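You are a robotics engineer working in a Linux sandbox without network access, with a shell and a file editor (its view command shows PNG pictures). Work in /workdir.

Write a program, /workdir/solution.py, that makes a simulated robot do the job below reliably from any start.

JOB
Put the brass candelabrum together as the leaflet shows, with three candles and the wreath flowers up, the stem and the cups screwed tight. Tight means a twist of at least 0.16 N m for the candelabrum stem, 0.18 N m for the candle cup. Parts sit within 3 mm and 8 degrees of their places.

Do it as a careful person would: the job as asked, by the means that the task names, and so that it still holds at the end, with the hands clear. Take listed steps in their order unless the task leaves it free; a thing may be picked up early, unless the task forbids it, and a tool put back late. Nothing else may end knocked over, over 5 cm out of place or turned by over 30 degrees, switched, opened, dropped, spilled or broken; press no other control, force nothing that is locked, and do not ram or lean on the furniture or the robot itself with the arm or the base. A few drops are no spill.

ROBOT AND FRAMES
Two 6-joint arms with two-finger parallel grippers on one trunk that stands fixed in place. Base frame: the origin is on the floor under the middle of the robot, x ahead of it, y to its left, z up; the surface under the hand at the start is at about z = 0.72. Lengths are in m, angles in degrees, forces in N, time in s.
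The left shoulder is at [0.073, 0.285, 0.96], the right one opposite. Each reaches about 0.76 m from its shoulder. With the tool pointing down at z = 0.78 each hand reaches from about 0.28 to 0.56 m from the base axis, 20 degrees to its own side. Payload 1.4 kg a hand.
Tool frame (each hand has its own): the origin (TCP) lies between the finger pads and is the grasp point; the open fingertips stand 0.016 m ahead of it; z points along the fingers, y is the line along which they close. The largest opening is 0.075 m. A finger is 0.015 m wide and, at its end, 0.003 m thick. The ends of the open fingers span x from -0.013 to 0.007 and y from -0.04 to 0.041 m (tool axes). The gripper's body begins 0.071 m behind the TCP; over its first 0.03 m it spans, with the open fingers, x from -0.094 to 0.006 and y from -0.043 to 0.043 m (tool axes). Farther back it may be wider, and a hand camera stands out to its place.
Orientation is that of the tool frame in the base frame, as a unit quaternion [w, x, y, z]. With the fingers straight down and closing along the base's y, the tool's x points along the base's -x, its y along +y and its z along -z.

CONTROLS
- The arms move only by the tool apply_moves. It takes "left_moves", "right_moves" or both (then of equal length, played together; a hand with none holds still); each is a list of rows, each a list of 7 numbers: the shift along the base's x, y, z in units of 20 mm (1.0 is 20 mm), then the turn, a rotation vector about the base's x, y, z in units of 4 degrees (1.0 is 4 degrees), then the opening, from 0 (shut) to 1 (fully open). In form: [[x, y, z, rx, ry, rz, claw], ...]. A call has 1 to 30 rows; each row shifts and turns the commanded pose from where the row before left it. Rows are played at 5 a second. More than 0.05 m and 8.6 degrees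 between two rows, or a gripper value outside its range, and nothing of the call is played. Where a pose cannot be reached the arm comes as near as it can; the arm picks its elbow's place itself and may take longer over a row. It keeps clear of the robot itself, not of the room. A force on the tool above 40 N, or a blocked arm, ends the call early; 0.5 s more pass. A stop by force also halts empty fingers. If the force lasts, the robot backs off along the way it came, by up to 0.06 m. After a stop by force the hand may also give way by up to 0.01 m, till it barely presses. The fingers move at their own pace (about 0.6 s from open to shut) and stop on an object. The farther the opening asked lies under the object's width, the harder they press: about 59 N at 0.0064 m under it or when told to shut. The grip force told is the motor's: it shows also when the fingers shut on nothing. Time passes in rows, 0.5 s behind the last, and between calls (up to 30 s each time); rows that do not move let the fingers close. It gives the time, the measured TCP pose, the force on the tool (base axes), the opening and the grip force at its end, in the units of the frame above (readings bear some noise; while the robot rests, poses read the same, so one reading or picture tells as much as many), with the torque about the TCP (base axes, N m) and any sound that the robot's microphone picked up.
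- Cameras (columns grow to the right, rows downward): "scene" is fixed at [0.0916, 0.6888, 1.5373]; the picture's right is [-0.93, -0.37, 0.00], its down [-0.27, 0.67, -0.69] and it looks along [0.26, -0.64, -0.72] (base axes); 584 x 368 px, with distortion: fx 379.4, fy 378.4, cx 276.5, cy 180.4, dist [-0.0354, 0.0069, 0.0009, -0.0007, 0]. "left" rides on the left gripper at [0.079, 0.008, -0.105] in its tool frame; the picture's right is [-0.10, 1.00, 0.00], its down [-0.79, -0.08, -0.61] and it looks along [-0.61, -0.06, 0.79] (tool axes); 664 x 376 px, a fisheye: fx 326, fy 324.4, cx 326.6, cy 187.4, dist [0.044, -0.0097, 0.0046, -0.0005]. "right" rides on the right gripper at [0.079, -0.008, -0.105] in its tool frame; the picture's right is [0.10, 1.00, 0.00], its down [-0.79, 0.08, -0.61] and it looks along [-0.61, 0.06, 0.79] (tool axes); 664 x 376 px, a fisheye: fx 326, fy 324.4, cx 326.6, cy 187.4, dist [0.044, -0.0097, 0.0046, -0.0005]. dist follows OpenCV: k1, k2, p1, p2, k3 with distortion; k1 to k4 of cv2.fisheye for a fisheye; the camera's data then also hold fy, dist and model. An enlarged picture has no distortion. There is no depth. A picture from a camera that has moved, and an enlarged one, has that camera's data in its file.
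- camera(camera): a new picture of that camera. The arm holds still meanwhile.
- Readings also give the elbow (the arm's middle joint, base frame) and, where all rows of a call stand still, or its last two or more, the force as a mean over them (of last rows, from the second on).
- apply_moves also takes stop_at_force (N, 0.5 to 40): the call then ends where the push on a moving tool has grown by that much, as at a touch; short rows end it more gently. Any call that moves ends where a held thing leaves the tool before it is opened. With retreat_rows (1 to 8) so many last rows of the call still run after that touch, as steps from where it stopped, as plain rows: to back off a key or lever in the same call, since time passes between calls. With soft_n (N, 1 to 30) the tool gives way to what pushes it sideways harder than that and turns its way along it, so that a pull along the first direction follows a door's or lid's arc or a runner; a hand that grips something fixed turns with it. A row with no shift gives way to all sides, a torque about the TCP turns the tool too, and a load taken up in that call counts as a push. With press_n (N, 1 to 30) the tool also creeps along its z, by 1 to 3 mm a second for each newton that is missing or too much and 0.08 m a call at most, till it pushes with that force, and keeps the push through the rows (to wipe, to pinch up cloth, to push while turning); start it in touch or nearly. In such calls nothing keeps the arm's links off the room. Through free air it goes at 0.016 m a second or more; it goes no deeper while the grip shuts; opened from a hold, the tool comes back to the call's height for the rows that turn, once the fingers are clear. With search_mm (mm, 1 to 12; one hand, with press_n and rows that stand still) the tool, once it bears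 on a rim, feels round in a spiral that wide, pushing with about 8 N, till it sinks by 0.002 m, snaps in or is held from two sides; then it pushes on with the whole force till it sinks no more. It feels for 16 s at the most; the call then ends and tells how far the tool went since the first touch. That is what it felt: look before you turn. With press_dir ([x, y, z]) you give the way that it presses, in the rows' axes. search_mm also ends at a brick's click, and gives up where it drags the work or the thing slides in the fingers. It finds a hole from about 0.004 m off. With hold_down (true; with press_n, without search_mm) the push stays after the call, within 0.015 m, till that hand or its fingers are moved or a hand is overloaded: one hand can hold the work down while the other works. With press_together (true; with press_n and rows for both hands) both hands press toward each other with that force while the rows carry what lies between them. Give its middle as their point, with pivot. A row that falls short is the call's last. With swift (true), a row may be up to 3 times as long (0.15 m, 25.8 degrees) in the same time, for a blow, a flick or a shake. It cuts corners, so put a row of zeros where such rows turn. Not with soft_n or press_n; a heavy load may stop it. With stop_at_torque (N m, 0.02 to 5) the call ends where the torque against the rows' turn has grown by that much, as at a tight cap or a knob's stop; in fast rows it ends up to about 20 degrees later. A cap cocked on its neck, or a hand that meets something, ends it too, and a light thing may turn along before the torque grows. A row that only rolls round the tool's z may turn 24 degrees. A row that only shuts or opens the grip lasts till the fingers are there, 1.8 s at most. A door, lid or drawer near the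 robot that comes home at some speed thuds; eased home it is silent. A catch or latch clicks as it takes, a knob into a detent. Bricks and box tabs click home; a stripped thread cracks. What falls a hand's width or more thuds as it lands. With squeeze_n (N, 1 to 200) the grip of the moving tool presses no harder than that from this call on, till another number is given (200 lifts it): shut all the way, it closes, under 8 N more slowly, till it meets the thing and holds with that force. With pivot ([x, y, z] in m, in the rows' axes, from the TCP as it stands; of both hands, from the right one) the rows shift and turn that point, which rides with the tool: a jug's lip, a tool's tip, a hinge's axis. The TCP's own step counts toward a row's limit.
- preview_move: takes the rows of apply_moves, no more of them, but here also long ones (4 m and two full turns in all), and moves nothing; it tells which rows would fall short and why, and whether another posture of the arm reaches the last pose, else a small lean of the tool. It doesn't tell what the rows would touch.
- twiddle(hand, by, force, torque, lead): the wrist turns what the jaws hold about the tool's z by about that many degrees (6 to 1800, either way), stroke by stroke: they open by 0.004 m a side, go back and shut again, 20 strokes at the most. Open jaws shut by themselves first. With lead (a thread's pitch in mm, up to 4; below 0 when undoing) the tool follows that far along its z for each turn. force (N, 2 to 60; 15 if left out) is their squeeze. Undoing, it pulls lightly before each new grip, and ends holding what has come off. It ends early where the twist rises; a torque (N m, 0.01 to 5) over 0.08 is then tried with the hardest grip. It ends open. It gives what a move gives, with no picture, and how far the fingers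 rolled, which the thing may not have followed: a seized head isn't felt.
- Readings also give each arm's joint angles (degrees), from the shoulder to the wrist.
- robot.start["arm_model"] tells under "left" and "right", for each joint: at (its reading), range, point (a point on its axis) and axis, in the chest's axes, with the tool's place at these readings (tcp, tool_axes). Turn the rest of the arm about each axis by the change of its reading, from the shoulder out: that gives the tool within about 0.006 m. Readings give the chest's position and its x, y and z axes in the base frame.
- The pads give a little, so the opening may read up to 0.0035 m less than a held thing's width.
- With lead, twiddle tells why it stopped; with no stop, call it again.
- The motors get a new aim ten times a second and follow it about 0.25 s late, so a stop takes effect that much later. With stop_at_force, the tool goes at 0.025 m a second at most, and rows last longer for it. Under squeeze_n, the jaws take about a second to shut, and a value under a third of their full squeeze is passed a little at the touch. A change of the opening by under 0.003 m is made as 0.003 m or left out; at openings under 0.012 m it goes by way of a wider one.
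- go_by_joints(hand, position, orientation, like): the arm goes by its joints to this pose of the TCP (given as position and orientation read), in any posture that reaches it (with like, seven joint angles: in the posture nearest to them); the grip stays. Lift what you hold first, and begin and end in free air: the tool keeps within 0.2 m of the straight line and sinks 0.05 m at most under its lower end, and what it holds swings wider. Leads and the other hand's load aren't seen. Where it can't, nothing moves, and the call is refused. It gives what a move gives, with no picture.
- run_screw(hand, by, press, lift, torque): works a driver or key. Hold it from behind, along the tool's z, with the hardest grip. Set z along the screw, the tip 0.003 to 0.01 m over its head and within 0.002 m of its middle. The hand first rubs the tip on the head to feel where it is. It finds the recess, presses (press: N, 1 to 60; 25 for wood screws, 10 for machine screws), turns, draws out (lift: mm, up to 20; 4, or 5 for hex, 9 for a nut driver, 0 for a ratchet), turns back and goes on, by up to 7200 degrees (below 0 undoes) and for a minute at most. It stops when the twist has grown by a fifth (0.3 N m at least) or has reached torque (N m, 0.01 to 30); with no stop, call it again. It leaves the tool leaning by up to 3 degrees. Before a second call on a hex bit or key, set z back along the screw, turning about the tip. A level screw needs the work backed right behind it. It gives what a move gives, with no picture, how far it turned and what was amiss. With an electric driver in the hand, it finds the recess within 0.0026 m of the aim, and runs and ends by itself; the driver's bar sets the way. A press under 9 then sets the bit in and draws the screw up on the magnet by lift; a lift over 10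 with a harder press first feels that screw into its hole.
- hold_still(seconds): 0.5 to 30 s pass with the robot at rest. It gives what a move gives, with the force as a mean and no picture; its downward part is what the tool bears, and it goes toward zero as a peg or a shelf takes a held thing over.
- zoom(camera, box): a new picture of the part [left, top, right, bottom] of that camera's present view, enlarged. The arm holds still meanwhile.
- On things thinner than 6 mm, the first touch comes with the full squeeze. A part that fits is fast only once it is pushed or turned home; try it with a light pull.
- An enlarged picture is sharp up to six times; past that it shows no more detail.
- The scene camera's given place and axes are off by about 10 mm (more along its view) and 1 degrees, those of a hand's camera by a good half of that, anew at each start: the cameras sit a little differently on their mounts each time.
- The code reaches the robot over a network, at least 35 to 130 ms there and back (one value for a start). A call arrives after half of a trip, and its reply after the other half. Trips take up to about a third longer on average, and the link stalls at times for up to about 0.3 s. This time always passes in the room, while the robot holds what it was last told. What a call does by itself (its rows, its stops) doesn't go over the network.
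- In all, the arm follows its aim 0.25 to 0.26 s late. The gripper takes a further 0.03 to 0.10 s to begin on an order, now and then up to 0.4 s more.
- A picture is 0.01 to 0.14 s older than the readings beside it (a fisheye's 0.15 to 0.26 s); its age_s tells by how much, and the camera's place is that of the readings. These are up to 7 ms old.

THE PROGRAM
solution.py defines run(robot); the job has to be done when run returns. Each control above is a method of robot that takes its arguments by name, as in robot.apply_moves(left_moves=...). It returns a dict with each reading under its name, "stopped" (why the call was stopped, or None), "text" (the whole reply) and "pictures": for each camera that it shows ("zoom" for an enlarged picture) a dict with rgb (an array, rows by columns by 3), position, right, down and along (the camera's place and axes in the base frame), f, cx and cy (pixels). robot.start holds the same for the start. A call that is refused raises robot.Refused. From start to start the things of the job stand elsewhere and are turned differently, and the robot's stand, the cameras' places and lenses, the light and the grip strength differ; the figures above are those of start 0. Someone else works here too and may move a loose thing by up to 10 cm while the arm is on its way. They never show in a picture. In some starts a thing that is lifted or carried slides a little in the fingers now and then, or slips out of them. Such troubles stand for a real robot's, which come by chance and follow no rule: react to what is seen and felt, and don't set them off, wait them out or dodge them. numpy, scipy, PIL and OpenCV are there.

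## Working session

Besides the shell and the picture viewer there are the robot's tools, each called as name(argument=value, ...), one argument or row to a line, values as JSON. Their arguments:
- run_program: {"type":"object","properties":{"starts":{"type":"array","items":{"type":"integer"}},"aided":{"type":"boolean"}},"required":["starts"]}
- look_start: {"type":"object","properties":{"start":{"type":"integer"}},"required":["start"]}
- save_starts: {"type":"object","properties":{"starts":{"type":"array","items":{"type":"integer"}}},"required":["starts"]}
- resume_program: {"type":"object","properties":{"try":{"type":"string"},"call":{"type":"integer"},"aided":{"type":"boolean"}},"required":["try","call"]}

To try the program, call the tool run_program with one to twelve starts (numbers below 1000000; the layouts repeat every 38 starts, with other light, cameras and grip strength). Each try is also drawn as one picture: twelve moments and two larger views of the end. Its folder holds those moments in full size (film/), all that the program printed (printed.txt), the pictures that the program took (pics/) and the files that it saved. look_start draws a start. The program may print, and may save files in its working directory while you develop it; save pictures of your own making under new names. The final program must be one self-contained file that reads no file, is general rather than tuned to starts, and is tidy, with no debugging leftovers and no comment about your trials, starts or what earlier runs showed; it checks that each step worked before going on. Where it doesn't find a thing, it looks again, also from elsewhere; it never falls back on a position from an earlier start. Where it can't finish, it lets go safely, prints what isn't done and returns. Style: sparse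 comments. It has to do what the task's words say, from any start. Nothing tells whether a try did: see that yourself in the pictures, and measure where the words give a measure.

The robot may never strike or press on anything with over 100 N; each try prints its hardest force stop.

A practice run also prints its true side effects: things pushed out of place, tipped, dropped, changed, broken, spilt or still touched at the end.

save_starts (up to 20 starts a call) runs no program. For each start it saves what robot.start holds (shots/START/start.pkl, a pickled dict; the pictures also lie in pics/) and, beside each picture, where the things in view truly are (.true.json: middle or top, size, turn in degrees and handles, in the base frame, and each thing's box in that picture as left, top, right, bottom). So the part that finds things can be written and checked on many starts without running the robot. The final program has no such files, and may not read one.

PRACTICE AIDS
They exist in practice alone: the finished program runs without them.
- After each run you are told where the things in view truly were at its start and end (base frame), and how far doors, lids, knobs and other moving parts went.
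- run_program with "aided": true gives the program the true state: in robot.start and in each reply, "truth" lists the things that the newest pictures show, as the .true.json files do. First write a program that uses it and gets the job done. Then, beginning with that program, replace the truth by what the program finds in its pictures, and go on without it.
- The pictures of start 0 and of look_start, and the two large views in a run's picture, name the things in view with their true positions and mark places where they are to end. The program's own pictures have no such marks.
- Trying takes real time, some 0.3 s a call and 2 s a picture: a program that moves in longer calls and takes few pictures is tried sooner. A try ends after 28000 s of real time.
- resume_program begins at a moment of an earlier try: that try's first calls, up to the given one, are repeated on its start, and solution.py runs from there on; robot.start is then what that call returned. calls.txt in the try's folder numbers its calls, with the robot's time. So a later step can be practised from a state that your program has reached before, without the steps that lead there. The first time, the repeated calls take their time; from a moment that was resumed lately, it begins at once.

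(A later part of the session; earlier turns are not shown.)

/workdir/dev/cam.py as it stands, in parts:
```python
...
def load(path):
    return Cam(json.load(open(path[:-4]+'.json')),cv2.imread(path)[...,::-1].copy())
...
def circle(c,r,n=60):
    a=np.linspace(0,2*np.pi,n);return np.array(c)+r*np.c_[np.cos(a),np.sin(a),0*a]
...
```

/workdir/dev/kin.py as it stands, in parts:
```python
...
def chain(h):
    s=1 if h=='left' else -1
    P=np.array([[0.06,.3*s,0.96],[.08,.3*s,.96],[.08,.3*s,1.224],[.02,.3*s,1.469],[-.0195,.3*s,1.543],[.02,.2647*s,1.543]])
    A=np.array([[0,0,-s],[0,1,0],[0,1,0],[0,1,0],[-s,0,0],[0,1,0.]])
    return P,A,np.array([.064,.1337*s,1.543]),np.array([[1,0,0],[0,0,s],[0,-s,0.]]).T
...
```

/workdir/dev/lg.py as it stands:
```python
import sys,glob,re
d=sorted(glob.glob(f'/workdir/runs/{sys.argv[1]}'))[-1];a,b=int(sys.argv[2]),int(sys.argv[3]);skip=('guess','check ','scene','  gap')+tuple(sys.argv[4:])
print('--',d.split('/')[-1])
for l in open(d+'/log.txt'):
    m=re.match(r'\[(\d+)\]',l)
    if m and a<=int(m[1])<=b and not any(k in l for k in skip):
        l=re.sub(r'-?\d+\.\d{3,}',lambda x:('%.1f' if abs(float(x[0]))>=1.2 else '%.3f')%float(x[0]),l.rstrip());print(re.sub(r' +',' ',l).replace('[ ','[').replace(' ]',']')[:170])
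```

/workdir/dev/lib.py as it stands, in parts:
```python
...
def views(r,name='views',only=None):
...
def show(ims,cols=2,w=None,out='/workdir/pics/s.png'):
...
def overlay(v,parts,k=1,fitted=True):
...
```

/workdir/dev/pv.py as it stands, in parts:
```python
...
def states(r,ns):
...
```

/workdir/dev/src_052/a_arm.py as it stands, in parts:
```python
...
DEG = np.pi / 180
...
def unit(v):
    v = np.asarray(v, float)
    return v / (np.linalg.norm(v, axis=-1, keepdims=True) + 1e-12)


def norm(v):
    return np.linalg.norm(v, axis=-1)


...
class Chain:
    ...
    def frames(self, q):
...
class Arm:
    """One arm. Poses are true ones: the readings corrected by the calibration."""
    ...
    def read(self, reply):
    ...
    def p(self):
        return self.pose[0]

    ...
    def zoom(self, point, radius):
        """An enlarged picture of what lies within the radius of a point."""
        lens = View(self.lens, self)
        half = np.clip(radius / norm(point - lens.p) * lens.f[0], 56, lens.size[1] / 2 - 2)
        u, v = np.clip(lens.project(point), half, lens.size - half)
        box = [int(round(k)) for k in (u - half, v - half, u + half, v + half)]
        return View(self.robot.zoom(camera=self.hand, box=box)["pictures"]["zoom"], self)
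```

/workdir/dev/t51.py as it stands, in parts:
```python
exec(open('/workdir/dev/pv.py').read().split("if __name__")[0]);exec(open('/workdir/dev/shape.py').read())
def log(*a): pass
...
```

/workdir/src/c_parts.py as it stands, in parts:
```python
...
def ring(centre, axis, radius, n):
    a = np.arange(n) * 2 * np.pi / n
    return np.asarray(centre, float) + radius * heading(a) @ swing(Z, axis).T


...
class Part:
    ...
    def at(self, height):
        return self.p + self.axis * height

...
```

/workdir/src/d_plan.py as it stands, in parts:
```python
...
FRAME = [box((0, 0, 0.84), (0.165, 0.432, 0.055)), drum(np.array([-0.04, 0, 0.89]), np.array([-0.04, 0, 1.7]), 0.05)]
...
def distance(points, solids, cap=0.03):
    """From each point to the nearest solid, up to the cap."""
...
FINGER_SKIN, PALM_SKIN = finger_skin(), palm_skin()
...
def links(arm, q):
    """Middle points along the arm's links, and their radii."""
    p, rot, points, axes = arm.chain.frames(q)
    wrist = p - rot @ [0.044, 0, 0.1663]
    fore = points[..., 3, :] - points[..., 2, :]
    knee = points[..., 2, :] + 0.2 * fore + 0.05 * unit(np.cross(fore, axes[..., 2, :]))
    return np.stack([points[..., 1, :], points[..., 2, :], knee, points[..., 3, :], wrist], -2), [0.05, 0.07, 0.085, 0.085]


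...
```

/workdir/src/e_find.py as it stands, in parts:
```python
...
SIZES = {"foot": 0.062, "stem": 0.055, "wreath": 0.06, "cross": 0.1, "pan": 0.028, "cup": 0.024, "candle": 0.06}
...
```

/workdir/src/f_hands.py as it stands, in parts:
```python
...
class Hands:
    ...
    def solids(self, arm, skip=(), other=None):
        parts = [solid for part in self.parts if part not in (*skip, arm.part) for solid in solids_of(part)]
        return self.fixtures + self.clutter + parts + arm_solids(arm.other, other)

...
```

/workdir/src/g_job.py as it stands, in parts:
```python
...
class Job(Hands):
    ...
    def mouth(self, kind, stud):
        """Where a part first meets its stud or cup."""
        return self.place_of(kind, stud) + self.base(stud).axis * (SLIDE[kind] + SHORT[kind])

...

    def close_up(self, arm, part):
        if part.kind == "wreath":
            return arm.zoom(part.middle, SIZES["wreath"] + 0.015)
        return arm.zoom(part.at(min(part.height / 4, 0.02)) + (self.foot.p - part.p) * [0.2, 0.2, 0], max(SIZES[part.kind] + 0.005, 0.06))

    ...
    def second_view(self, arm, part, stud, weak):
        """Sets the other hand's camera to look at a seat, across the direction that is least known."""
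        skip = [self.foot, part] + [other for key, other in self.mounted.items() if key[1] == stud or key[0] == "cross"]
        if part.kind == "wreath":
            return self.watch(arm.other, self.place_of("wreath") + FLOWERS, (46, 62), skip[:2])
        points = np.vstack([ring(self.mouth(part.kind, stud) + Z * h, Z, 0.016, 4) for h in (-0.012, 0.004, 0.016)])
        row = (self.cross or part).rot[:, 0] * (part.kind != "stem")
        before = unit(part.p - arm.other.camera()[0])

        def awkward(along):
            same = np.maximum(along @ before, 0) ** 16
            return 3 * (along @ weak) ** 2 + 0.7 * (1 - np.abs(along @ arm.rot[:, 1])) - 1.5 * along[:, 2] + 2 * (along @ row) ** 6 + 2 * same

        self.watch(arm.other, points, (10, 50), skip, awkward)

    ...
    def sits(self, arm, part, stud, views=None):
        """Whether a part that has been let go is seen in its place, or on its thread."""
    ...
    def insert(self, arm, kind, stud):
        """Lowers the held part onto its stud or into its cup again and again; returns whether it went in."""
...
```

```bash
cd /workdir && cat > /tmp/a.py <<'E'
__name__='x';exec(open('dev/pv.py').read())
r='060_start1'
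S=states(r,[351,352,353,355,419,487,555,556,557,559])
for n in (353,419,487,555,557):
    j=S[n];a=j.arms[1]
    print(n,a.reply['text'][:900].replace('\n',' | ')[:700] if n==353 else a.reply['stopped'])
    print(np.round(a.q/DEG,1), np.round(a.p,4), np.round(a.rot,2).tolist(), a.gap)
    print([ (t['name'],t['centre'],t['yaw']) for t in a.reply['truth'] if norm(np.array(t['centre'][:2])-a.p[:2])<.1])
j=S[352]
print([(p.kind,np.round(p.p,3),np.round(p.axis,2)) for p in j.parts if norm((p.p-a.p)[:2])<.12])
V=[v for v in views(r) if v.call in (352,554)]
show([overlay(v,[p for p in S[353].parts if p.kind=='cup']) for v in V],2,664)
E
python3 /tmp/a.py
```

```text
353 time: 733.4 | left_position: [0.2531, 0.3923, 1.0007] | left_orientation: [0.109, -0.208, 0.972, 0.03] | left_contact_force: [2.4, 0.3, 2.3] | left_torque: [0.0, -0.08, 0.01] | left_finger_gap: 0.0654 | left_grasp_force: 0.0 | left_joint angles: [-25.1, -14.8, 0.0, 111.9, 69.9, 90.5, -0.9] | left_elbow: [0.017, 0.28, 1.2149] | right_position: [0.2231, -0.2164, 0.7467] | right_orientation: [-0.165, -0.547, 0.814, -0.105] | right_contact_force: [-3.9, -3.5, 7.4] | right_torque: [-0.15, 0.18, -0.04] | right_finger_gap: 0.0435 | right_grasp_force: 0.1 | right_joint angles: [41.4, 36.1, 0.0, 128.6, 35.9, 99.3, -24.7] | right_elbow: [0.1919, -0.184, 1.1731] | right joints allow a turn about the to
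[ 41.   35.4 129.8  34.6  98.8 -24.6] [ 0.2213 -0.2176  0.7455] [[-0.36, -0.92, -0.15], [-0.86, 0.39, -0.34], [0.37, 0.01, -0.93]] 0.0435
[('candle cup', [0.226, -0.218, 0.734], -113.0)]
419 None
[ 41.1  35.2 129.9  34.4  98.5 -24.5] [ 0.2212 -0.2161  0.7455] [[-0.36, -0.92, -0.15], [-0.86, 0.39, -0.33], [0.36, 0.01, -0.93]] 0.0429
[('candle cup', [0.226, -0.218, 0.734], -113.0)]
487 stopped in row 5 (right hand): the arm was blocked (forearm on something outside); the commanded pose is now the measured one
[ 41.9  33.3 125.5  45.3 100.1 -22.5] [ 0.2218 -0.2164  0.7763] [[-0.36, -0.92, -0.18], [-0.82, 0.4, -0.4], [0.44, 0.01, -0.9]] 0.0429
[('candle cup', [0.226, -0.218, 0.734], -113.0)]
555 None
[ 40.9  35.7 130.2  33.3  98.6 -24.3] [ 0.2211 -0.2171  0.7419] [[-0.37, -0.92, -0.15], [-0.86, 0.4, -0.33], [0.36, 0.01, -0.93]] 0.0429
[('candle cup', [0.226, -0.218, 0.734], -113.0)]
557 None
[ 40.9  35.9 130.5  32.2  98.6 -24.4] [ 0.2222 -0.2162  0.7392] [[-0.37, -0.92, -0.14], [-0.86, 0.4, -0.32], [0.35, 0.0, -0.94]] 0.0429
[('candle cup', [0.226, -0.218, 0.734], -113.0)]
[('cup', array([ 0.216, -0.234,  0.736]), array([ 0.39,  0.92, -0.  ]))]
```

View /workdir/pics/s.png

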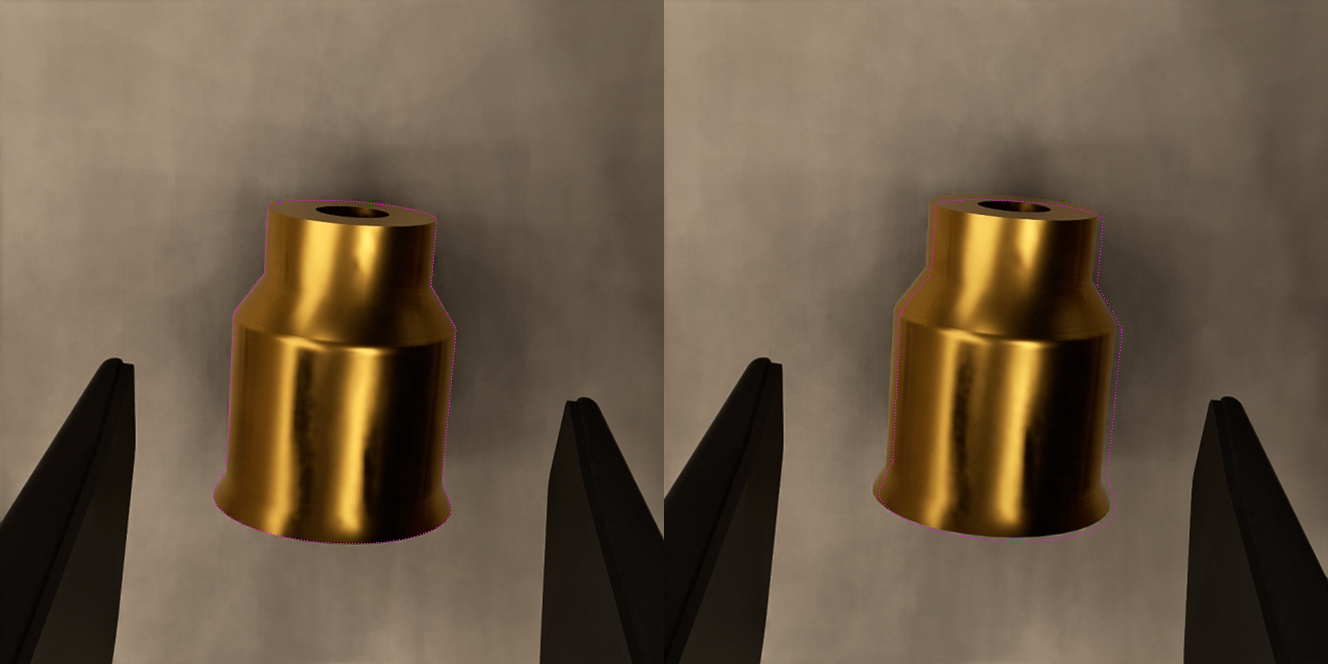

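```bash
cd /workdir && cat > /tmp/a.py <<'E'
__name__='x';exec(open('dev/pv.py').read())
r='060_start1'
S=states(r,[351,352,353,355,419,487,555,556,557,559])
for n in (353,487,557):
    j=S[n];a=j.arms[1]
    print(n,[l for l in a.reply['text'].splitlines() if not l.startswith(('left_','right_','time','chest'))])
j=S[353];a=j.arms[1]
p,rot,pts,axes=a.chain.frames(a.q)
print(np.round(pts,3)); print(np.round(links(a,a.q)[0],3))
joints,_=links(a,a.q)
beads = np.concatenate([np.linspace(joints[..., k, :], joints[..., k + 1, :], n, axis=-2) for k, n in [(1, 2), (2, 7), (3, 3)]], -2)
print(np.round(distance(beads,j.solids(a),.3),3), np.round(distance(beads,FRAME,.3),3))
print([(p.kind,np.round(p.p,3)) for p in j.parts])
print([(t['name'],t['centre']) for t in a.reply['truth']])
E
python3 /tmp/a.py; python3 dev/t49.py '060*' | head -40
```

```text
353 ["right joints allow a turn about the tool's z of: [40.0, -40.0]", 'the right forearm leant on something, up to 14 N']
487 ["right joints allow a turn about the tool's z of: [150.0, -30.0]", 'the right forearm leant on something, up to 42 N', 'hardest press of base, trunk or arm so far: 42 N', 'stops so far: 1', 'stopped in row 5 (right hand): the arm was blocked (forearm on something outside); the commanded pose is now the measured one']
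557 ["right joints allow a turn about the tool's z of: [30.0, -50.0]", 'the right forearm leant on something, up to 19 N', 'hardest press of base, trunk or arm so far: 42 N', 'stops so far: 1']
[[ 0.06  -0.3    0.96 ]
 [ 0.075 -0.287  0.96 ]
 [ 0.191 -0.186  1.175]
 [ 0.281 -0.108  0.953]
 [ 0.29  -0.1    0.87 ]
 [ 0.257 -0.136  0.851]]
[[ 0.075 -0.287  0.96 ]
 [ 0.191 -0.186  1.175]
 [ 0.242 -0.142  1.155]
 [ 0.281 -0.108  0.953]
 [ 0.262 -0.124  0.884]]
[0.3   0.3   0.3   0.29  0.255 0.221 0.187 0.153 0.119 0.119 0.099 0.086] [0.247 0.266 0.266 0.241 0.213 0.186 0.162 0.143 0.13  0.13  0.109 0.097]
[('stem', array([ 0.337, -0.044,  0.746])), ('foot', array([ 0.337, -0.044,  0.722])), ('pan', array([0.322, 0.043, 0.814])), ('pan', array([ 0.337, -0.044,  0.839])), ('pan', array([ 0.353, -0.131,  0.815])), ('cup', array([ 0.434, -0.417,  0.734])), ('cross', array([ 0.337, -0.044,  0.819])), ('cup', array([ 0.236, -0.395,  0.734])), ('cup', array([ 0.216, -0.234,  0.736])), ('wreath', array([ 0.337, -0.044,  0.728])), ('candle', array([ 0.495, -0.191,  0.726])), ('candle', array([ 0.515, -0.339,  0.726])), ('candle', array([ 0.505, -0.264,  0.726]))]
[('candelabrum foot', [0.339, -0.042, 0.738]), ('box wreath', [0.34, -0.042, 0.736]), ('cross arm', [0.34, -0.043, 0.806]), ('drip pan', [0.338, -0.043, 0.847]), ('table candle', [0.498, -0.191, 0.783]), ('drip pan', [0.323, 0.044, 0.819]), ('table candle', [0.509, -0.266, 0.783]), ('drip pan', [0.356, -0.13, 0.819]), ('table candle', [0.519, -0.34, 0.783]), ('candelabrum stem', [0.339, -0.042, 0.796]), ('candle cup', [0.226, -0.218, 0.734]), ('candle cup', [0.232, -0.409, 0.734]), ('candle cup', [0.456, -0.412, 0.734]), ('drip pan board', [0.31, -0.295, 0.731]), ('grooved post', [0.32, 0.52, 0.784]), ('candle block', [0.509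, -0.266, 0.733])]
060_start0 304 drip pan [[0.31, -0.095, 0.726]] -> [ 0.234 -0.068  0.726] 0 hand [ 0.36 -0.16  0.78]
060_start0 306 drip pan [[0.234, -0.068, 0.726]] -> [ 0.22  -0.063  0.726] 0 hand [ 0.25 -0.39  1.  ]
060_start1 353 ['the right forearm leant on something, up to 14 N']
060_start1 354 ['the right forearm leant on something, up to 14 N']
060_start1 355 ['the right forearm leant on something, up to 13 N']
060_start1 356 ['the right forearm leant on something, up to 13 N']
060_start1 419 ['the right forearm leant on something, up to 14 N']
060_start1 420 ['the right forearm leant on something, up to 12 N']
060_start1 421 ['the right forearm leant on something, up to 11 N']
060_start1 422 ['the right forearm leant on something, up to 11 N']
060_start1 487 ['the right forearm leant on something, up to 42 N', 'hardest press of base, trunk or arm so far: 42 N', 'stops so far: 1']
060_start1 488 ['hardest press of base, trunk or arm so far: 42 N', 'stops so far: 1']
060_start1 489 ['hardest press of base, trunk or arm so far: 42 N', 'stops so far: 1']
060_start1 490 ['hardest press of base, trunk or arm so far: 42 N', 'stops so far: 1']
060_start1 491 ['hardest press of base, trunk or arm so far: 42 N', 'stops so far: 1']
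060_start1 492 ['hardest press of base, trunk or arm so far: 42 N', 'stops so far: 1']
060_start1 493 ['hardest press of base, trunk or arm so far: 42 N', 'stops so far: 1']
060_start1 495 ['hardest press of base, trunk or arm so far: 42 N', 'stops so far: 1']
060_start1 497 ['hardest press of base, trunk or arm so far: 42 N', 'stops so far: 1']
060_start1 499 ['hardest press of base, trunk or arm so far: 42 N', 'stops so far: 1']
060_start1 501 ['hardest press of base, trunk or arm so far: 42 N', 'stops so far: 1']
060_start1 503 ['hardest press of base, trunk or arm so far: 42 N', 'stops so far: 1']
060_start1 505 ['hardest press of base, trunk or arm so far: 42 N', 'stops so far: 1']
060_start1 507 ['hardest press of base, trunk or arm so far: 42 N', 'stops so far: 1']
060_start1 509 ['hardest press of base, trunk or arm so far: 42 N', 'stops so far: 1']
060_start1 511 ['hardest press of base, trunk or arm so far: 42 N', 'stops so far: 1']
060_start1 513 ['hardest press of base, trunk or arm so far: 42 N', 'stops so far: 1']
060_start1 515 ['hardest press of base, trunk or arm so far: 42 N', 'stops so far: 1']
060_start1 517 ['hardest press of base, trunk or arm so far: 42 N', 'stops so far: 1']
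060_start1 519 ['hardest press of base, trunk or arm so far: 42 N', 'stops so far: 1']
060_start1 521 ['hardest press of base, trunk or arm so far: 42 N', 'stops so far: 1']
060_start1 522 ['hardest press of base, trunk or arm so far: 42 N', 'stops so far: 1']
060_start1 523 ['hardest press of base, trunk or arm so far: 42 N', 'stops so far: 1']
060_start1 525 ['hardest press of base, trunk or arm so far: 42 N', 'stops so far: 1']
060_start1 527 ['hardest press of base, trunk or arm so far: 42 N', 'stops so far: 1']
060_start1 529 ['hardest press of base, trunk or arm so far: 42 N', 'stops so far: 1']
060_start1 531 ['hardest press of base, trunk or arm so far: 42 N', 'stops so far: 1']
060_start1 533 ['hardest press of base, trunk or arm so far: 42 N', 'stops so far: 1']
060_start1 535 ['hardest press of base, trunk or arm so far: 42 N', 'stops so far: 1']
060_start1 537 ['hardest press of base, trunk or arm so far: 42 N', 'stops so far: 1']Traceback (most recent call last):
  File "/workdir/dev/t49.py", line 19, in <module>
    if ex and n>0: print(r,n,ex)
                   ~~~~~^^^^^^^^
BrokenPipeError: [Errno 32] Broken pipe
```

```bash
cd /workdir && cat dev/lib.py; ls shots | head -50; cat src/b_view.py | head -60
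```

```text
import glob,pickle,sys,os
for _f in sorted(glob.glob('/workdir/src/*.py')): exec(compile(open(_f).read(),_f,'exec'),globals())
np.set_printoptions(precision=4,suppress=True,linewidth=150)
def rundir(r): return f'/workdir/runs/{r}' if 'start' in r else sorted(glob.glob(f'/workdir/runs/{r}*'))[-1]
def views(r,name='views',only=None):
    out=[]
    for fn in sorted(glob.glob(rundir(r)+f'/{name}*.pkl')):
        f=open(fn,'rb')
        while True:
            try: d=pickle.load(f)
            except EOFError: break
            if only and not only(d): continue
            v=View.__new__(View)
            if d['rgb'].ndim<3: d['rgb']=cv2.imdecode(d['rgb'],1)
            v.__dict__.update(d);out.append(v)
            if hasattr(v,'hands') and v.hands[0].shape[1]==3: v.hands=[ConvexHull(k).equations for k in v.hands]
    return out
def poly(im,uv,col=(255,0,255),k=1):
    cv2.polylines(im,[np.round(((uv+.5)*k-.5)*16).astype(np.int32)],False,col,1,cv2.LINE_AA,4)
def dots(im,uv,col=(255,0,255),k=1):
    for u in np.reshape(uv,(-1,2)):
        u=np.round((u+.5)*k-.5).astype(int)
        if 0<=u[0]<im.shape[1] and 0<=u[1]<im.shape[0]: im[u[1],u[0]]=col
def show(ims,cols=2,w=None,out='/workdir/pics/s.png'):
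    ims=[np.dstack([i]*3) if i.ndim==2 else i for i in ims]
    W=w or max(i.shape[1] for i in ims)
    ims=[cv2.resize(i,(W,int(i.shape[0]*W/i.shape[1])),interpolation=cv2.INTER_AREA if W<i.shape[1] else cv2.INTER_CUBIC) for i in ims]
    rows=[]
    for k in range(0,len(ims),cols):
        r=ims[k:k+cols];H=max(i.shape[0] for i in r)
        r=np.hstack([np.pad(i,((0,H-i.shape[0]),(0,0),(0,0))) for i in r]);rows.append(np.pad(r,((0,0),(0,W*cols-r.shape[1]),(0,0))))
    cv2.imwrite(out,np.vstack(rows)[...,::-1])
def rect(v,o,u,w,ur,wr,s,grid=5,gamma=1):
    """plane o+a*u+b*w, ranges in mm, s px/mm"""
    a,b=np.meshgrid(np.arange(ur[0],ur[1],1/s),np.arange(wr[1],wr[0],-1/s))
    im=sample(v.rgb,v.project(np.array(o)+MM*(a[...,None]*np.array(u)+b[...,None]*np.array(w))))
    im=(255*(im/255.)**gamma).astype(np.uint8);g=im.copy()
    for k in range(-400,400,grid):
        x=int(round((k-ur[0])*s));y=int(round((wr[1]-k)*s))
        cv2.line(g,(x,0),(x,im.shape[0]),(0,255,255));cv2.line(g,(0,y),(im.shape[1],y),(0,255,255))
    im=cv2.addWeighted(im,.72,g,.28,0)
    for k in range(-400,400,2*grid):
        cv2.putText(im,str(k),(int((k-ur[0])*s)-6,10),0,.35,(255,0,255));cv2.putText(im,str(k),(0,int((wr[1]-k)*s)+4),0,.35,(255,0,255))
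    return im
def overlay(v,parts,k=1,fitted=True):
    im=cv2.resize(v.rgb,None,fx=k,fy=k,interpolation=cv2.INTER_CUBIC) if k!=1 else v.rgb.copy()
    p,r=v.p,v.rot
    if fitted and hasattr(v,'fitted'): v.p,v.rot=v.fitted
    for part in parts:
        P,uv,nn,_=outline(v,part.pieces(),pitch=3/k);b=blocked(v.p,P,v.hands,.0012)
        dots(im,uv[~b],(255,0,255),k);dots(im,uv[b],(0,255,255),k)
    v.p,v.rot=p,r
    return im
def rehand(V):
    for v in V:
        if not hasattr(v,'hands'): v.hands=hand_pieces(v.tcp,v.tool,v.gap,True)
    return V
0
1
10
11
12
13
14
15
16
17
18
19
2
20
21
22
23
24
25
26
27
28
29
3
30
31
32
33
34
35
36
37
38
39
4
5
6
7
8
9


# ---------------------------------------------------------------- cameras

class View:
    """A picture from a hand camera, placed by the calibrated arm."""

    def __init__(self, picture, arm):
        self.rgb = np.asarray(picture["rgb"])[..., :3]
        self.size = np.array(self.rgb.shape[1::-1])
        self.f = np.array([picture["f"], picture.get("fy", picture["f"])], float)
        self.centre = np.array([picture["cx"], picture["cy"]], float) - 0.5
        self.k = np.array(picture["dist"], float) if picture.get("model") == "fisheye" else None
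        self.hand, self.bent, self.gap = arm.hand, arm.motor + arm.slack, arm.gap
        self.place(arm)

    def place(self, arm):
        self.tcp, self.tool = arm.chain.pose(self.bent + arm.zero)
        self.p, self.rot = self.tcp + self.tool @ arm.eye, self.tool @ arm.eye_rot
        hands = hand_pieces(self.tcp, self.tool, self.gap, own=True) + hand_pieces(*arm.other.pose, arm.other.gap)
        self.hands = [ConvexHull(piece).equations for piece in hands]

    def warp(self, t):
        k, t2 = self.k, t * t
        return 1 + t2 * (k[0] + t2 * (k[1] + t2 * (k[2] + t2 * k[3])))

    def project(self, points):
        c = (points - self.p) @ self.rot
        if self.k is None:
            scale = 1 / np.maximum(c[..., 2], 1e-3)
        else:
            r = np.hypot(c[..., 0], c[..., 1]) + 1e-9
            t = np.minimum(np.arctan2(r, c[..., 2]), 1.6)
            scale = t * self.warp(t) / r
        return c[..., :2] * scale[..., None] * self.f + self.centre

    def own_rays(self, pixels):
        xy = (pixels - self.centre) / self.f
        r = norm(xy)[..., None] + 1e-9
        if self.k is None:
            return unit(np.concatenate([xy, np.ones_like(r)], -1))
        t = r
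        for _ in range(6):
            t = r / self.warp(t)
        return np.concatenate([xy / r * np.sin(t), np.cos(t)], -1)

    def rays(self, pixels):
        return self.own_rays(np.asarray(pixels, float)) @ self.rot.T

    def inside(self, pixels, margin=0):
        return ((pixels >= margin) & (pixels <= self.size - 1 - margin)).all(-1)


def sample(image, pixels):
    flat = np.asarray(pixels, np.float32).reshape(-1, 2)
    grid = np.pad(flat, ((0, -len(flat) % 1024), (0, 0))).reshape(-1, 1024, 2)
    out = cv2.remap(image, grid, None, cv2.INTER_LINEAR, borderMode=cv2.BORDER_REPLICATE)
    return out.reshape((-1,) + image.shape[2:])[:len(flat)].reshape(np.shape(pixels)[:-1] + image.shape[2:])
```

```bash
cd /workdir && cat > /tmp/a.py <<'E'
exec(open('dev/lib.py').read())
ims=[]
for s in (0,1,5,9):
    st=pickle.load(open(f'shots/{s}/start.pkl','rb'))
    class R: start=st
    arms=[Arm(R,h) for h in('left','right')]
    c=st['pictures']['scene'];k=3
    im=cv2.resize(np.ascontiguousarray(c['rgb'][...,:3]),None,fx=k,fy=k,interpolation=cv2.INTER_CUBIC)
    rot=np.array([c['right'],c['down'],c['along']]).T
    def pr(P):
        C=(np.reshape(P,(-1,3))-c['position'])@rot
        uv=cv2.projectPoints(C,np.zeros(3),np.zeros(3),np.array([[c['f'],0,c['cx']],[0,c['fy'],c['cy']],[0,0,1.]]),np.array(c['dist']))[0][:,0]
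        return uv*k,C[:,2]
    for a in arms:
        p,r,pts,ax=a.chain.frames(a.q);joints,_=links(a,a.q)
        beads = np.concatenate([np.linspace(joints[..., j, :], joints[..., j + 1, :], n, axis=-2) for j, n in [(1, 2), (2, 7), (3, 3)]], -2)
        for B,col in((beads,(255,0,255)),(joints[4]+0.055*unit(pts[4]-joints[4]),(0,255,0))):
            for u,z in zip(*pr(B)): cv2.circle(im,tuple(np.round(u).astype(int)),int(.05/z*c['f']*k),col,1)
        for u,z in zip(*pr(p+PALM_SKIN[:,:3]@r.T)): cv2.circle(im,tuple(np.round(u).astype(int)),1,(0,255,255),1)
    ims.append(im[:1000,500:1500])
show(ims,2,900)
E
python3 /tmp/a.py
```

```text
(no output)
```

View /workdir/pics/s.png

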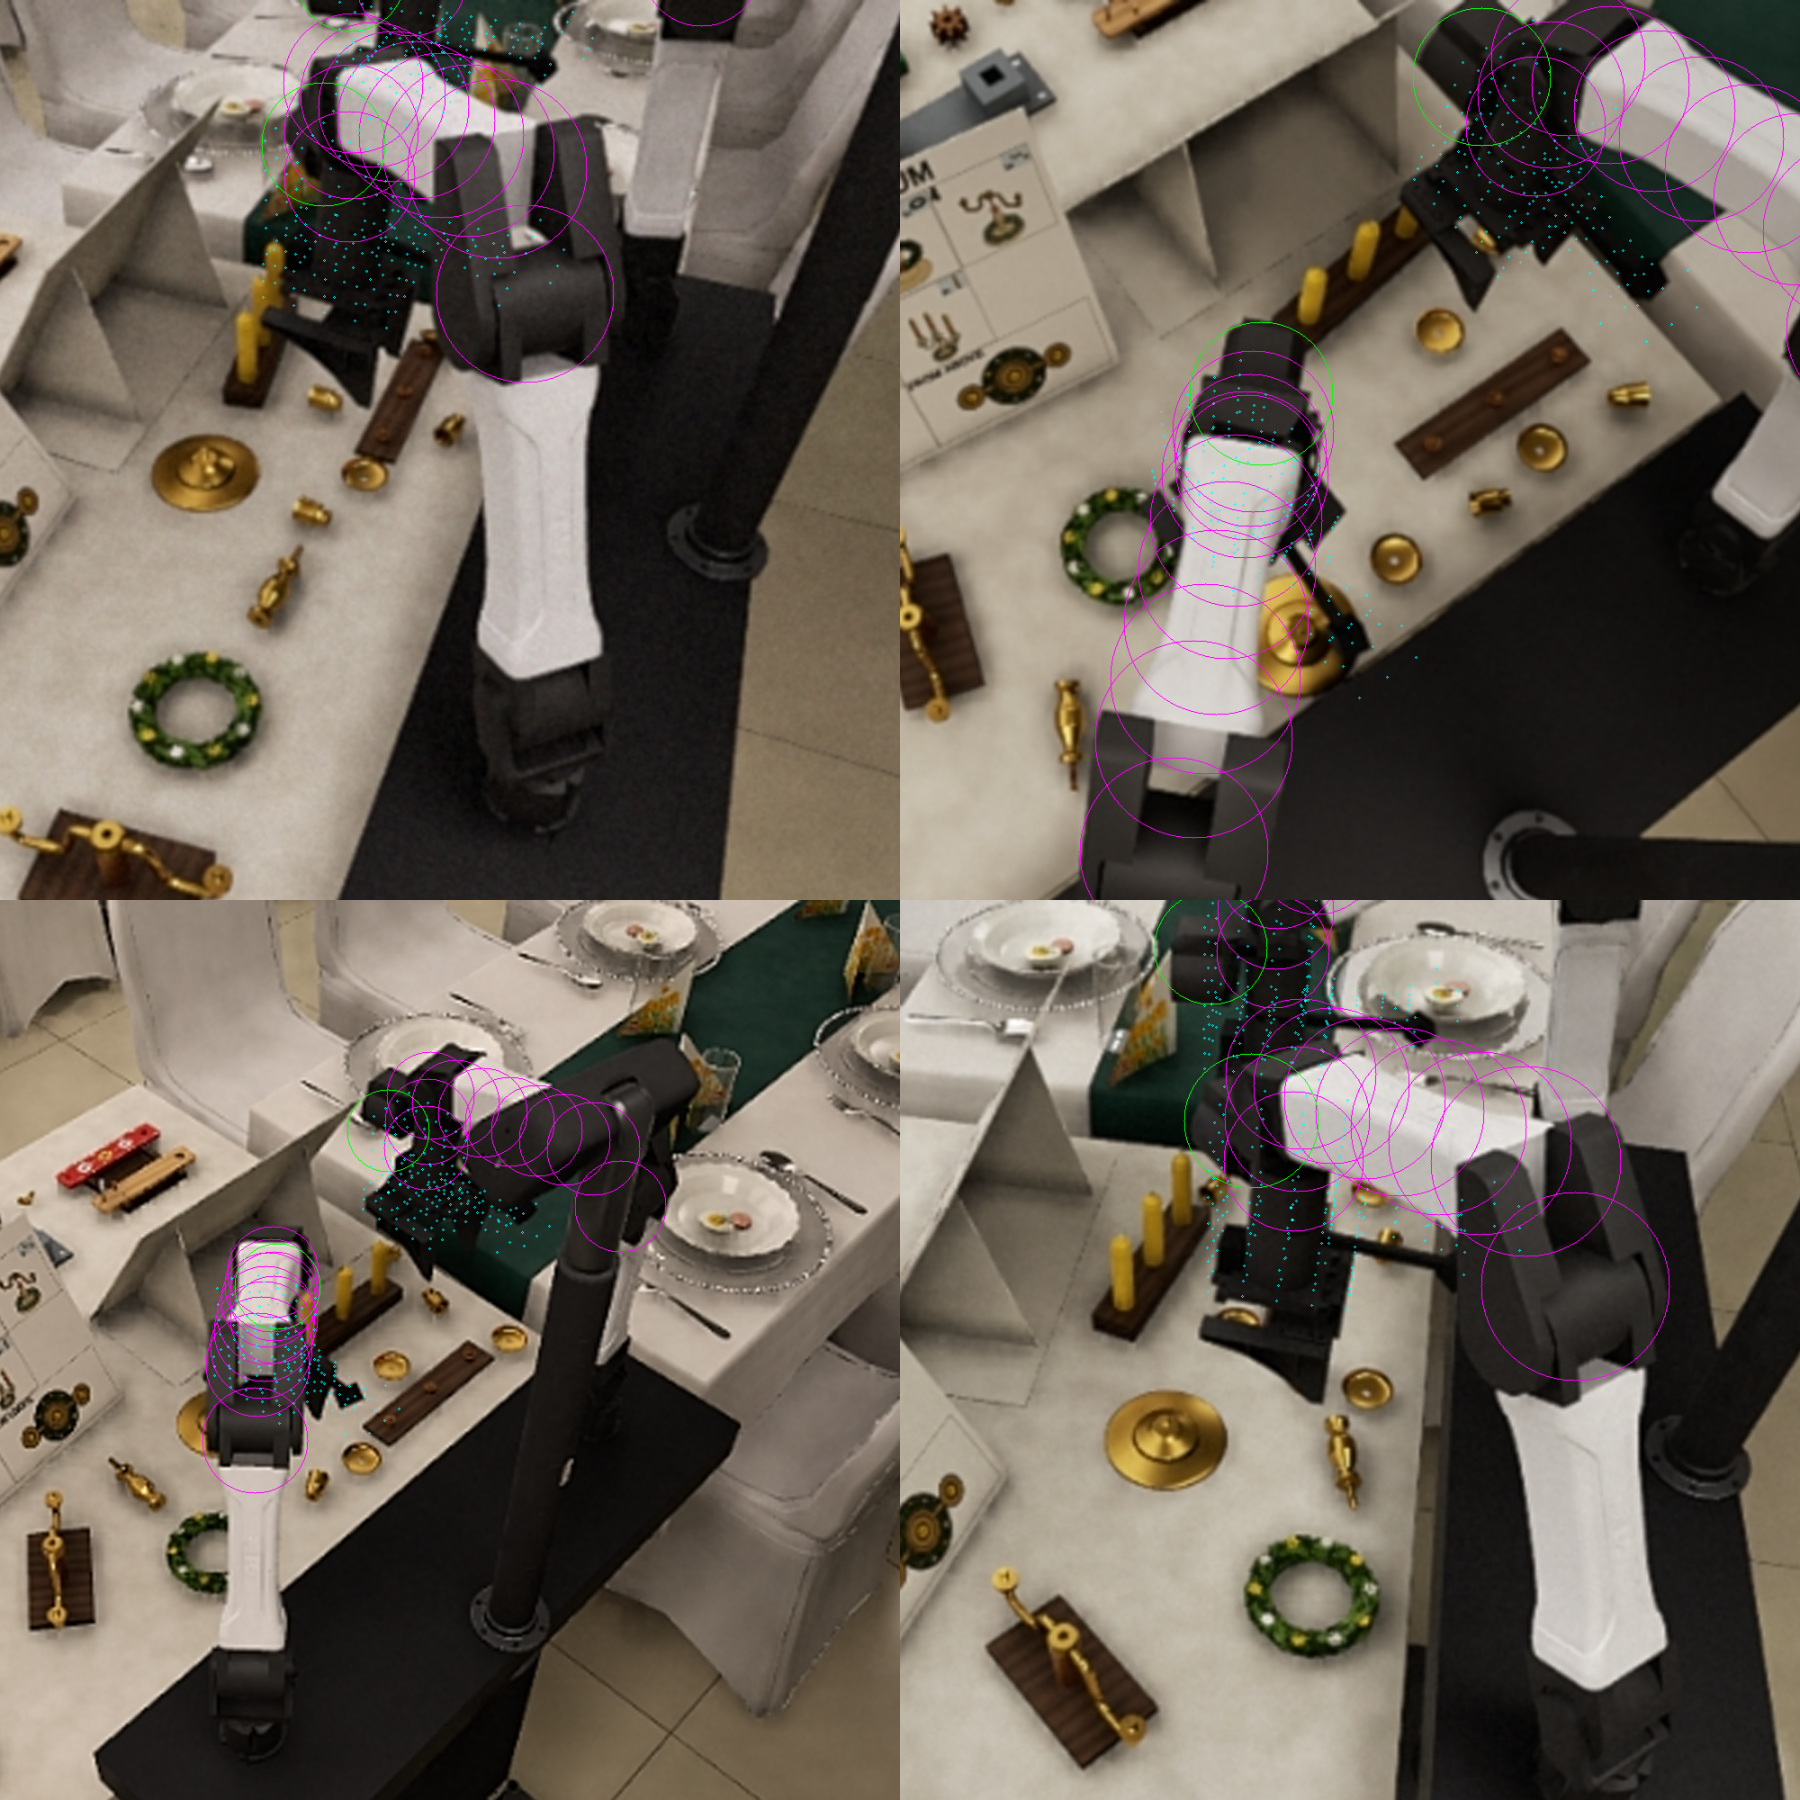

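```bash
cd /workdir && cp -r src dev/src_060 && cat > /tmp/e.py <<'E'
import sys; sys.path.insert(0,'dev'); from ed import *
sub('d_plan','''    return np.stack([points[..., 1, :], points[..., 2, :], knee, points[..., 3, :], wrist], -2), [0.05, 0.07, 0.085, 0.085]''',
'''    motor = wrist + 0.06 * unit(points[..., 4, :] - wrist)
    return np.stack([points[..., 1, :], points[..., 2, :], knee, points[..., 3, :], wrist, motor], -2), [0.05, 0.07, 0.085, 0.085, 0.05]''')
sub('d_plan','''np.linspace(joints[..., k, :], joints[..., k + 1, :], n, axis=-2) for k, n in [(1, 2), (2, 7), (3, 3)]], -2)''',
'''np.linspace(joints[..., i, :], joints[..., j, :], n, axis=-2) for i, j, n in [(1, 1, 1), (2, 3, 7), (3, 4, 3), (3, 5, 3)]], -2)''')
sub('g_job','''    def close_up(self, arm, part):
        if part.kind == "wreath":
            return arm.zoom(part.middle, SIZES["wreath"] + 0.015)
''','''    def free_candle(self, part):
        """Such a candle is looked at whole, as only its tip shows how deep it sits."""
        return part.kind == "candle" and all(arm.part is not part for arm in self.arms)

    def close_up(self, arm, part):
        if part.kind == "wreath":
            return arm.zoom(part.middle, SIZES["wreath"] + 0.015)
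        if self.free_candle(part):
            return arm.zoom(part.at(0.042), 0.09)
''')
sub('g_job','''        points = np.vstack([ring(self.mouth(part.kind, stud) + Z * h, Z, 0.016, 4) for h in (-0.012, 0.004, 0.016)])''',
'''        heights = (0.004, 0.07, 0.09) if self.free_candle(part) else (-0.012, 0.004, 0.016)
        points = np.vstack([ring(self.mouth(part.kind, stud) + Z * h, Z, 0.016, 4) for h in heights])''')
E
python3 /tmp/e.py
python3 dev/lg.py 060_start7 295 385 measure watch peck | cut -c1-330 | head -30; python3 dev/lg.py 060_start5 100 112 | cut -c1-230; python3 dev/lg.py 060_start5 620 628 | cut -c1-230
```

```text
-- 060_start7
[307] down [1.4 -0.8 -9.6] [4.9 3. -2.1]
[312] sits pan [0.083 0.332 0.150] 0.4
[312] == done ('pan', -1)
[312] !! setback ('pan', 0) neither hand can bring a pan to its place
[373] candelabrum 0.7 [-1.7 -0.551 2.2]
[373] plan pan 0 [np.float64(3.34), np.float64(5.59)] right (array([0.460, 0.010, 0.842]), array([0., 0., 1.]))
[376] poses [0.89] [(array([0. , -0.01, 1.]), np.float64(0.725))]
[376] refine pan 1 0.89 [-0.429 -2.5 -0.652] [0. -0.01 1.]
[377] pick pan right [-0.185 -0.479 -1.8] tilt 50.0 [0.009 -0. 0.015]
-- 060_start5
[104] plan stem 0 [np.float64(0.75)] right (array([0.382, -0.008, 0.750]), array([0., 0., 1.]))
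[109] poses [0.31] [(array([0.4 , -0.92, 0.]), np.float64(0.736))]
[109] refine stem 1 0.31 [9.0 -2.2 1.093] [0.4 -0.92 0.]
[109] !! setback ('stem', 0) the stem is not where it was
-- 060_start5
[622] plan cup -1 [np.float64(0.65)] left (array([0.425, -0.087, 0.820]), array([0., 0., 1.]))
[626] poses [0.15] [(array([0.15, -0.99, -0.]), np.float64(0.735))]
[626] refine cup 1 0.15 [6.08 -2.7 0.106] [0.15 -0.99 -0.]
[626] !! setback ('cup', -1) the cup is not where it was
```

```bash
cd /workdir && sed -i "s/if ex and n>0: print(r,n,ex)/ex=[l for l in ex if 'so far' not in l]\n        if ex and n>0: print(r,n,ex)/" dev/t49.py && tail -8 dev/t49.py && python3 dev/t49.py '060*' | grep -v start1 | head -30; grep -h "tighten\|screw " runs/060_start{0,7}/log.txt | cut -c1-150
```

```text
        ex=[l for l in ex if 'so far' not in l]
        if ex and n>0: print(r,n,ex)
        if prev:
            for t in T:
                same=[u for u in prev[0] if u['name']==t['name']];c=np.array(t['centre'])
                gone=[u for u in same if min(norm(np.array(u['centre'])-w['centre']) for w in T if w['name']==t['name'])>.008]
                if gone and min(norm(c-u['centre']) for u in same)>.008 and norm(c-a.p)>.075 and (t['name']!='table candle' or norm(c-a.p)>.1): print(r,n,t['name'],[u['centre'] for u in gone],'->',c,t['tilt'],'hand',np.round(a.p,2))
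        prev=T,a.p
060_start0 304 drip pan [[0.31, -0.095, 0.726]] -> [ 0.234 -0.068  0.726] 0 hand [ 0.36 -0.16  0.78]
060_start0 306 drip pan [[0.234, -0.068, 0.726]] -> [ 0.22  -0.063  0.726] 0 hand [ 0.25 -0.39  1.  ]
060_start5 107 candelabrum stem [[0.478, 0.111, 0.735]] -> [0.513 0.043 0.735] 90 hand [0.46 0.13 0.77]
060_start5 509 drip pan [[0.432, -0.098, 0.819], [0.353, 0.059, 0.819]] -> [0.477 0.006 0.819] 0 hand [ 0.38 -0.01  0.88]
060_start5 509 drip pan [[0.432, -0.098, 0.819], [0.353, 0.059, 0.819]] -> [ 0.308 -0.044  0.819] 0 hand [ 0.38 -0.01  0.88]
060_start5 512 drip pan [[0.477, 0.006, 0.819], [0.308, -0.044, 0.819]] -> [ 0.452 -0.085  0.819] 0 hand [ 0.38 -0.01  0.88]
060_start5 512 drip pan [[0.477, 0.006, 0.819], [0.308, -0.044, 0.819]] -> [0.334 0.046 0.819] 0 hand [ 0.38 -0.01  0.88]
060_start5 516 drip pan [[0.452, -0.085, 0.819], [0.334, 0.046, 0.819]] -> [ 0.438 -0.095  0.819] 0 hand [ 0.38 -0.01  0.88]
060_start5 516 drip pan [[0.452, -0.085, 0.819], [0.334, 0.046, 0.819]] -> [0.347 0.056 0.819] 0 hand [ 0.38 -0.01  0.88]
060_start6 651 ['heard: thud']
060_start6 651 table candle [[0.44, -0.074, 0.909]] -> [ 0.419 -0.185  0.731] 90 hand [ 0.35 -0.06  0.83]
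[139] screw stem 0 right 131 -59 0
[175]   tighten False 12.2 0.0246 [-0.08  0.13  0.37] [ 7.1  3.4 14. ] [ 0.7 -1.1 -0.1]
[180]   tighten True 5.8 0.0246 [-0.02  0.08  0.  ] [ 0.   1.3 -0.3] [-0.1  0.2  1.1]
[184]   tighten True 2.5 0.0246 [-0.15  0.14  0.07] [ 1.4  0.7 -0.2] [-0.3  0.2  1. ]
[488] screw cup 0 right 131 -59 10
[524]   tighten False 12.5 0.0281 [ 0.11 -0.09  0.37] [ 3.   1.5 11. ] [ 0.2 -1.1 -0.2]
[529]   tighten False 13.4 0.0276 [ 0.29 -0.02  0.19] [-1.6 -2.  10.9] [-1.3 -0.4 -1.3]
[534]   tighten False 11.1 0.0276 [ 0.3  -0.07  0.55] [ 1.8 -0.4 12.8] [-0.2 -0.7 -0.7]
[539]   tighten False 11.6 0.0278 [ 0.14 -0.03  0.45] [-1.3 -1.5  8.3] [-1.  -0.5 -0.5]
[549]   tighten False 13.4 0.0278 [0.03 0.14 0.1 ] [ 2.9  1.7 16.9] [ 0.5  0.5 -1.9]
[554]   tighten True 4.7 0.0276 [-0.18  0.18 -0.03] [-0.6 -0.1  0. ] [ 1.1 -0.1  0.7]
[580] screw cup 1 right 121 -69 0
[621]   tighten True 7.6 0.0276 [ 0.   -0.04  0.  ] [0.3 0.3 0.4] [ 0.1 -0.5  0.1]
[625]   tighten True 0.1 0.0276 [-0.07 -0.09  0.01] [-0.8 -0.4  0.3] [ 0.3 -0.2  0.2]
[650] screw cup -1 left 59 -131 0
[686]   tighten True 1.3 0.0276 [0.21 0.32 0.01] [0.4 0.1 0.7] [0.2 0.2 0.2]
[113] screw stem 0 left 59 -131 10
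[149]   tighten False 12.6 0.0251 [ 0.08 -0.11  0.33] [-3.5  1.8 15.3] [ 0.3 -0.3  0.2]
[154]   tighten False 11.5 0.0251 [0.07 0.04 0.57] [-4.   2.6 11.8] [ 0.3  0.2 -0.1]
[159]   tighten False 12.4 0.0247 [0.07 0.12 0.38] [-4.   2.9 11.3] [ 0.2 -0.2 -0.4]
[164]   tighten True 0.3 0.0247 [ 0.04 -0.11 -0.03] [-0.3 -0.1  0.8] [ 0.3 -0.   3.8]
[422] screw cup 0 left 32 -103 10
[470]   tighten False 12.2 0.0274 [-0.09  0.01  0.38] [-5.2  4.1 10.3] [-0.5  0.9 -1. ]
[475]   tighten False 10.7 0.0274 [-0.11  0.04  0.65] [-6.1  4.3 10.6] [ 0.2  0.8 -0.5]
[480]   tighten True -0.1 0.0274 [-0.08 -0.04 -0.04] [0.2 0.1 1.5] [ 0.5 -0.3  2.6]
[526] screw cup 1 left 65 -125 0
[563]   tighten True 0.6 0.0274 [ 0.11  0.2  -0.08] [-4.2  3.5  0.6] [-0.7  0.5  0.2]
[596] screw cup -1 right 122 -68 10
[634]   tighten True 0.7 0.0274 [ 0.24 -0.27 -0.04] [0.4 0.2 0.6] [0.2 0.3 0.3]
```

```bash
cd /workdir && cat dev/t50.py; ls runs/060_start0; for s in 0 7; do python3 dev/t50.py 060_start$s | cut -c1-200 | tail -42; done
```

```text
import sys;ARGS=sys.argv[1:];sys.argv=['']
__name__='x';exec(open('dev/pv.py').read())
import re
for r in ARGS:
    T=truths(r);L=open(rundir(r)+'/log.txt').read()
    done={m[2]+m[3]:int(m[1]) for m in re.finditer(r"\[(\d+)\] == done \('(\w+)', (-?\d)\)",L)}
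    print(r,done);last=None
    for n,ts in T.items():
        if n<done['stem0']: continue
        g=lambda k:[t for t in ts if k in t['name'] and 'stand' not in t['name']]
        f,s,c=g('foot'),g('stem'),g('branch')+g('cross')
        if not(f and s): continue
        row=[round((s[0]['yaw']-f[0]['yaw'])%360)]
        cups=sorted([t for t in g('cup') if t['centre'][2]>.82 and norm(np.array(t['centre'][:2])-f[0]['centre'][:2])<.1],key=lambda t:t['centre'][1])
        for t in cups:
            centre=norm(np.array(t['centre'][:2])-f[0]['centre'][:2])<.03
            if c and t['centre'][2]<(.8585 if centre else .8345): row.append(('c' if centre else 'o')+str(round((t['yaw']-(s if centre else c)[0]['yaw'])%360)))
        row.append('foot %d'%f[0]['yaw']);row.append('cross-stem %d'%((c[0]['yaw']-s[0]['yaw'])%360) if c and n>done.get('cup0',999) else '')
        if row!=last: print('  ',n,*row)
        last=row
calls.txt
film
film.png
hidden.pkl
log.txt
pics
printed.txt
solution.py
states.pkl
truth.pkl
views00.pkl
views01.pkl
views02.pkl
views03.pkl
views04.pkl
views05.pkl
wall.pkl
060_start0 {'foot0': 77, 'stem0': 186, 'wreath0': 222, 'cross0': 266, 'pan1': 296, 'pan-1': 415, 'pan0': 462, 'cup0': 556, 'cup1': 627, 'cup-1': 688, 'candle1': 842, 'candle-1': 744, 'candle0': 776}
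   190 146 foot -12 
   560 146 c50 foot -12 cross-stem 145
   630 146 o247 c50 foot -13 cross-stem 145
   643 147 o248 c50 foot -13 cross-stem 144
   692 146 o247 c50 o269 foot -12 cross-stem 145
060_start7 {'foot0': 75, 'stem0': 166, 'wreath0': 189, 'cross0': 214, 'pan1': 286, 'pan-1': 312, 'pan0': 398, 'cup0': 482, 'cup1': 565, 'cup-1': 636, 'candle1': 898, 'candle-1': 700, 'candle0': 819}
   169 284 foot 145 
   486 284 c129 foot 145 cross-stem 200
   519 284 c128 foot 146 cross-stem 200
   522 284 c129 foot 146 cross-stem 200
   569 285 c129 o240 foot 146 cross-stem 200
   584 285 c129 o241 foot 146 cross-stem 200
   589 284 c129 o241 foot 146 cross-stem 200
   639 284 o227 c130 o240 foot 145 cross-stem 201
```

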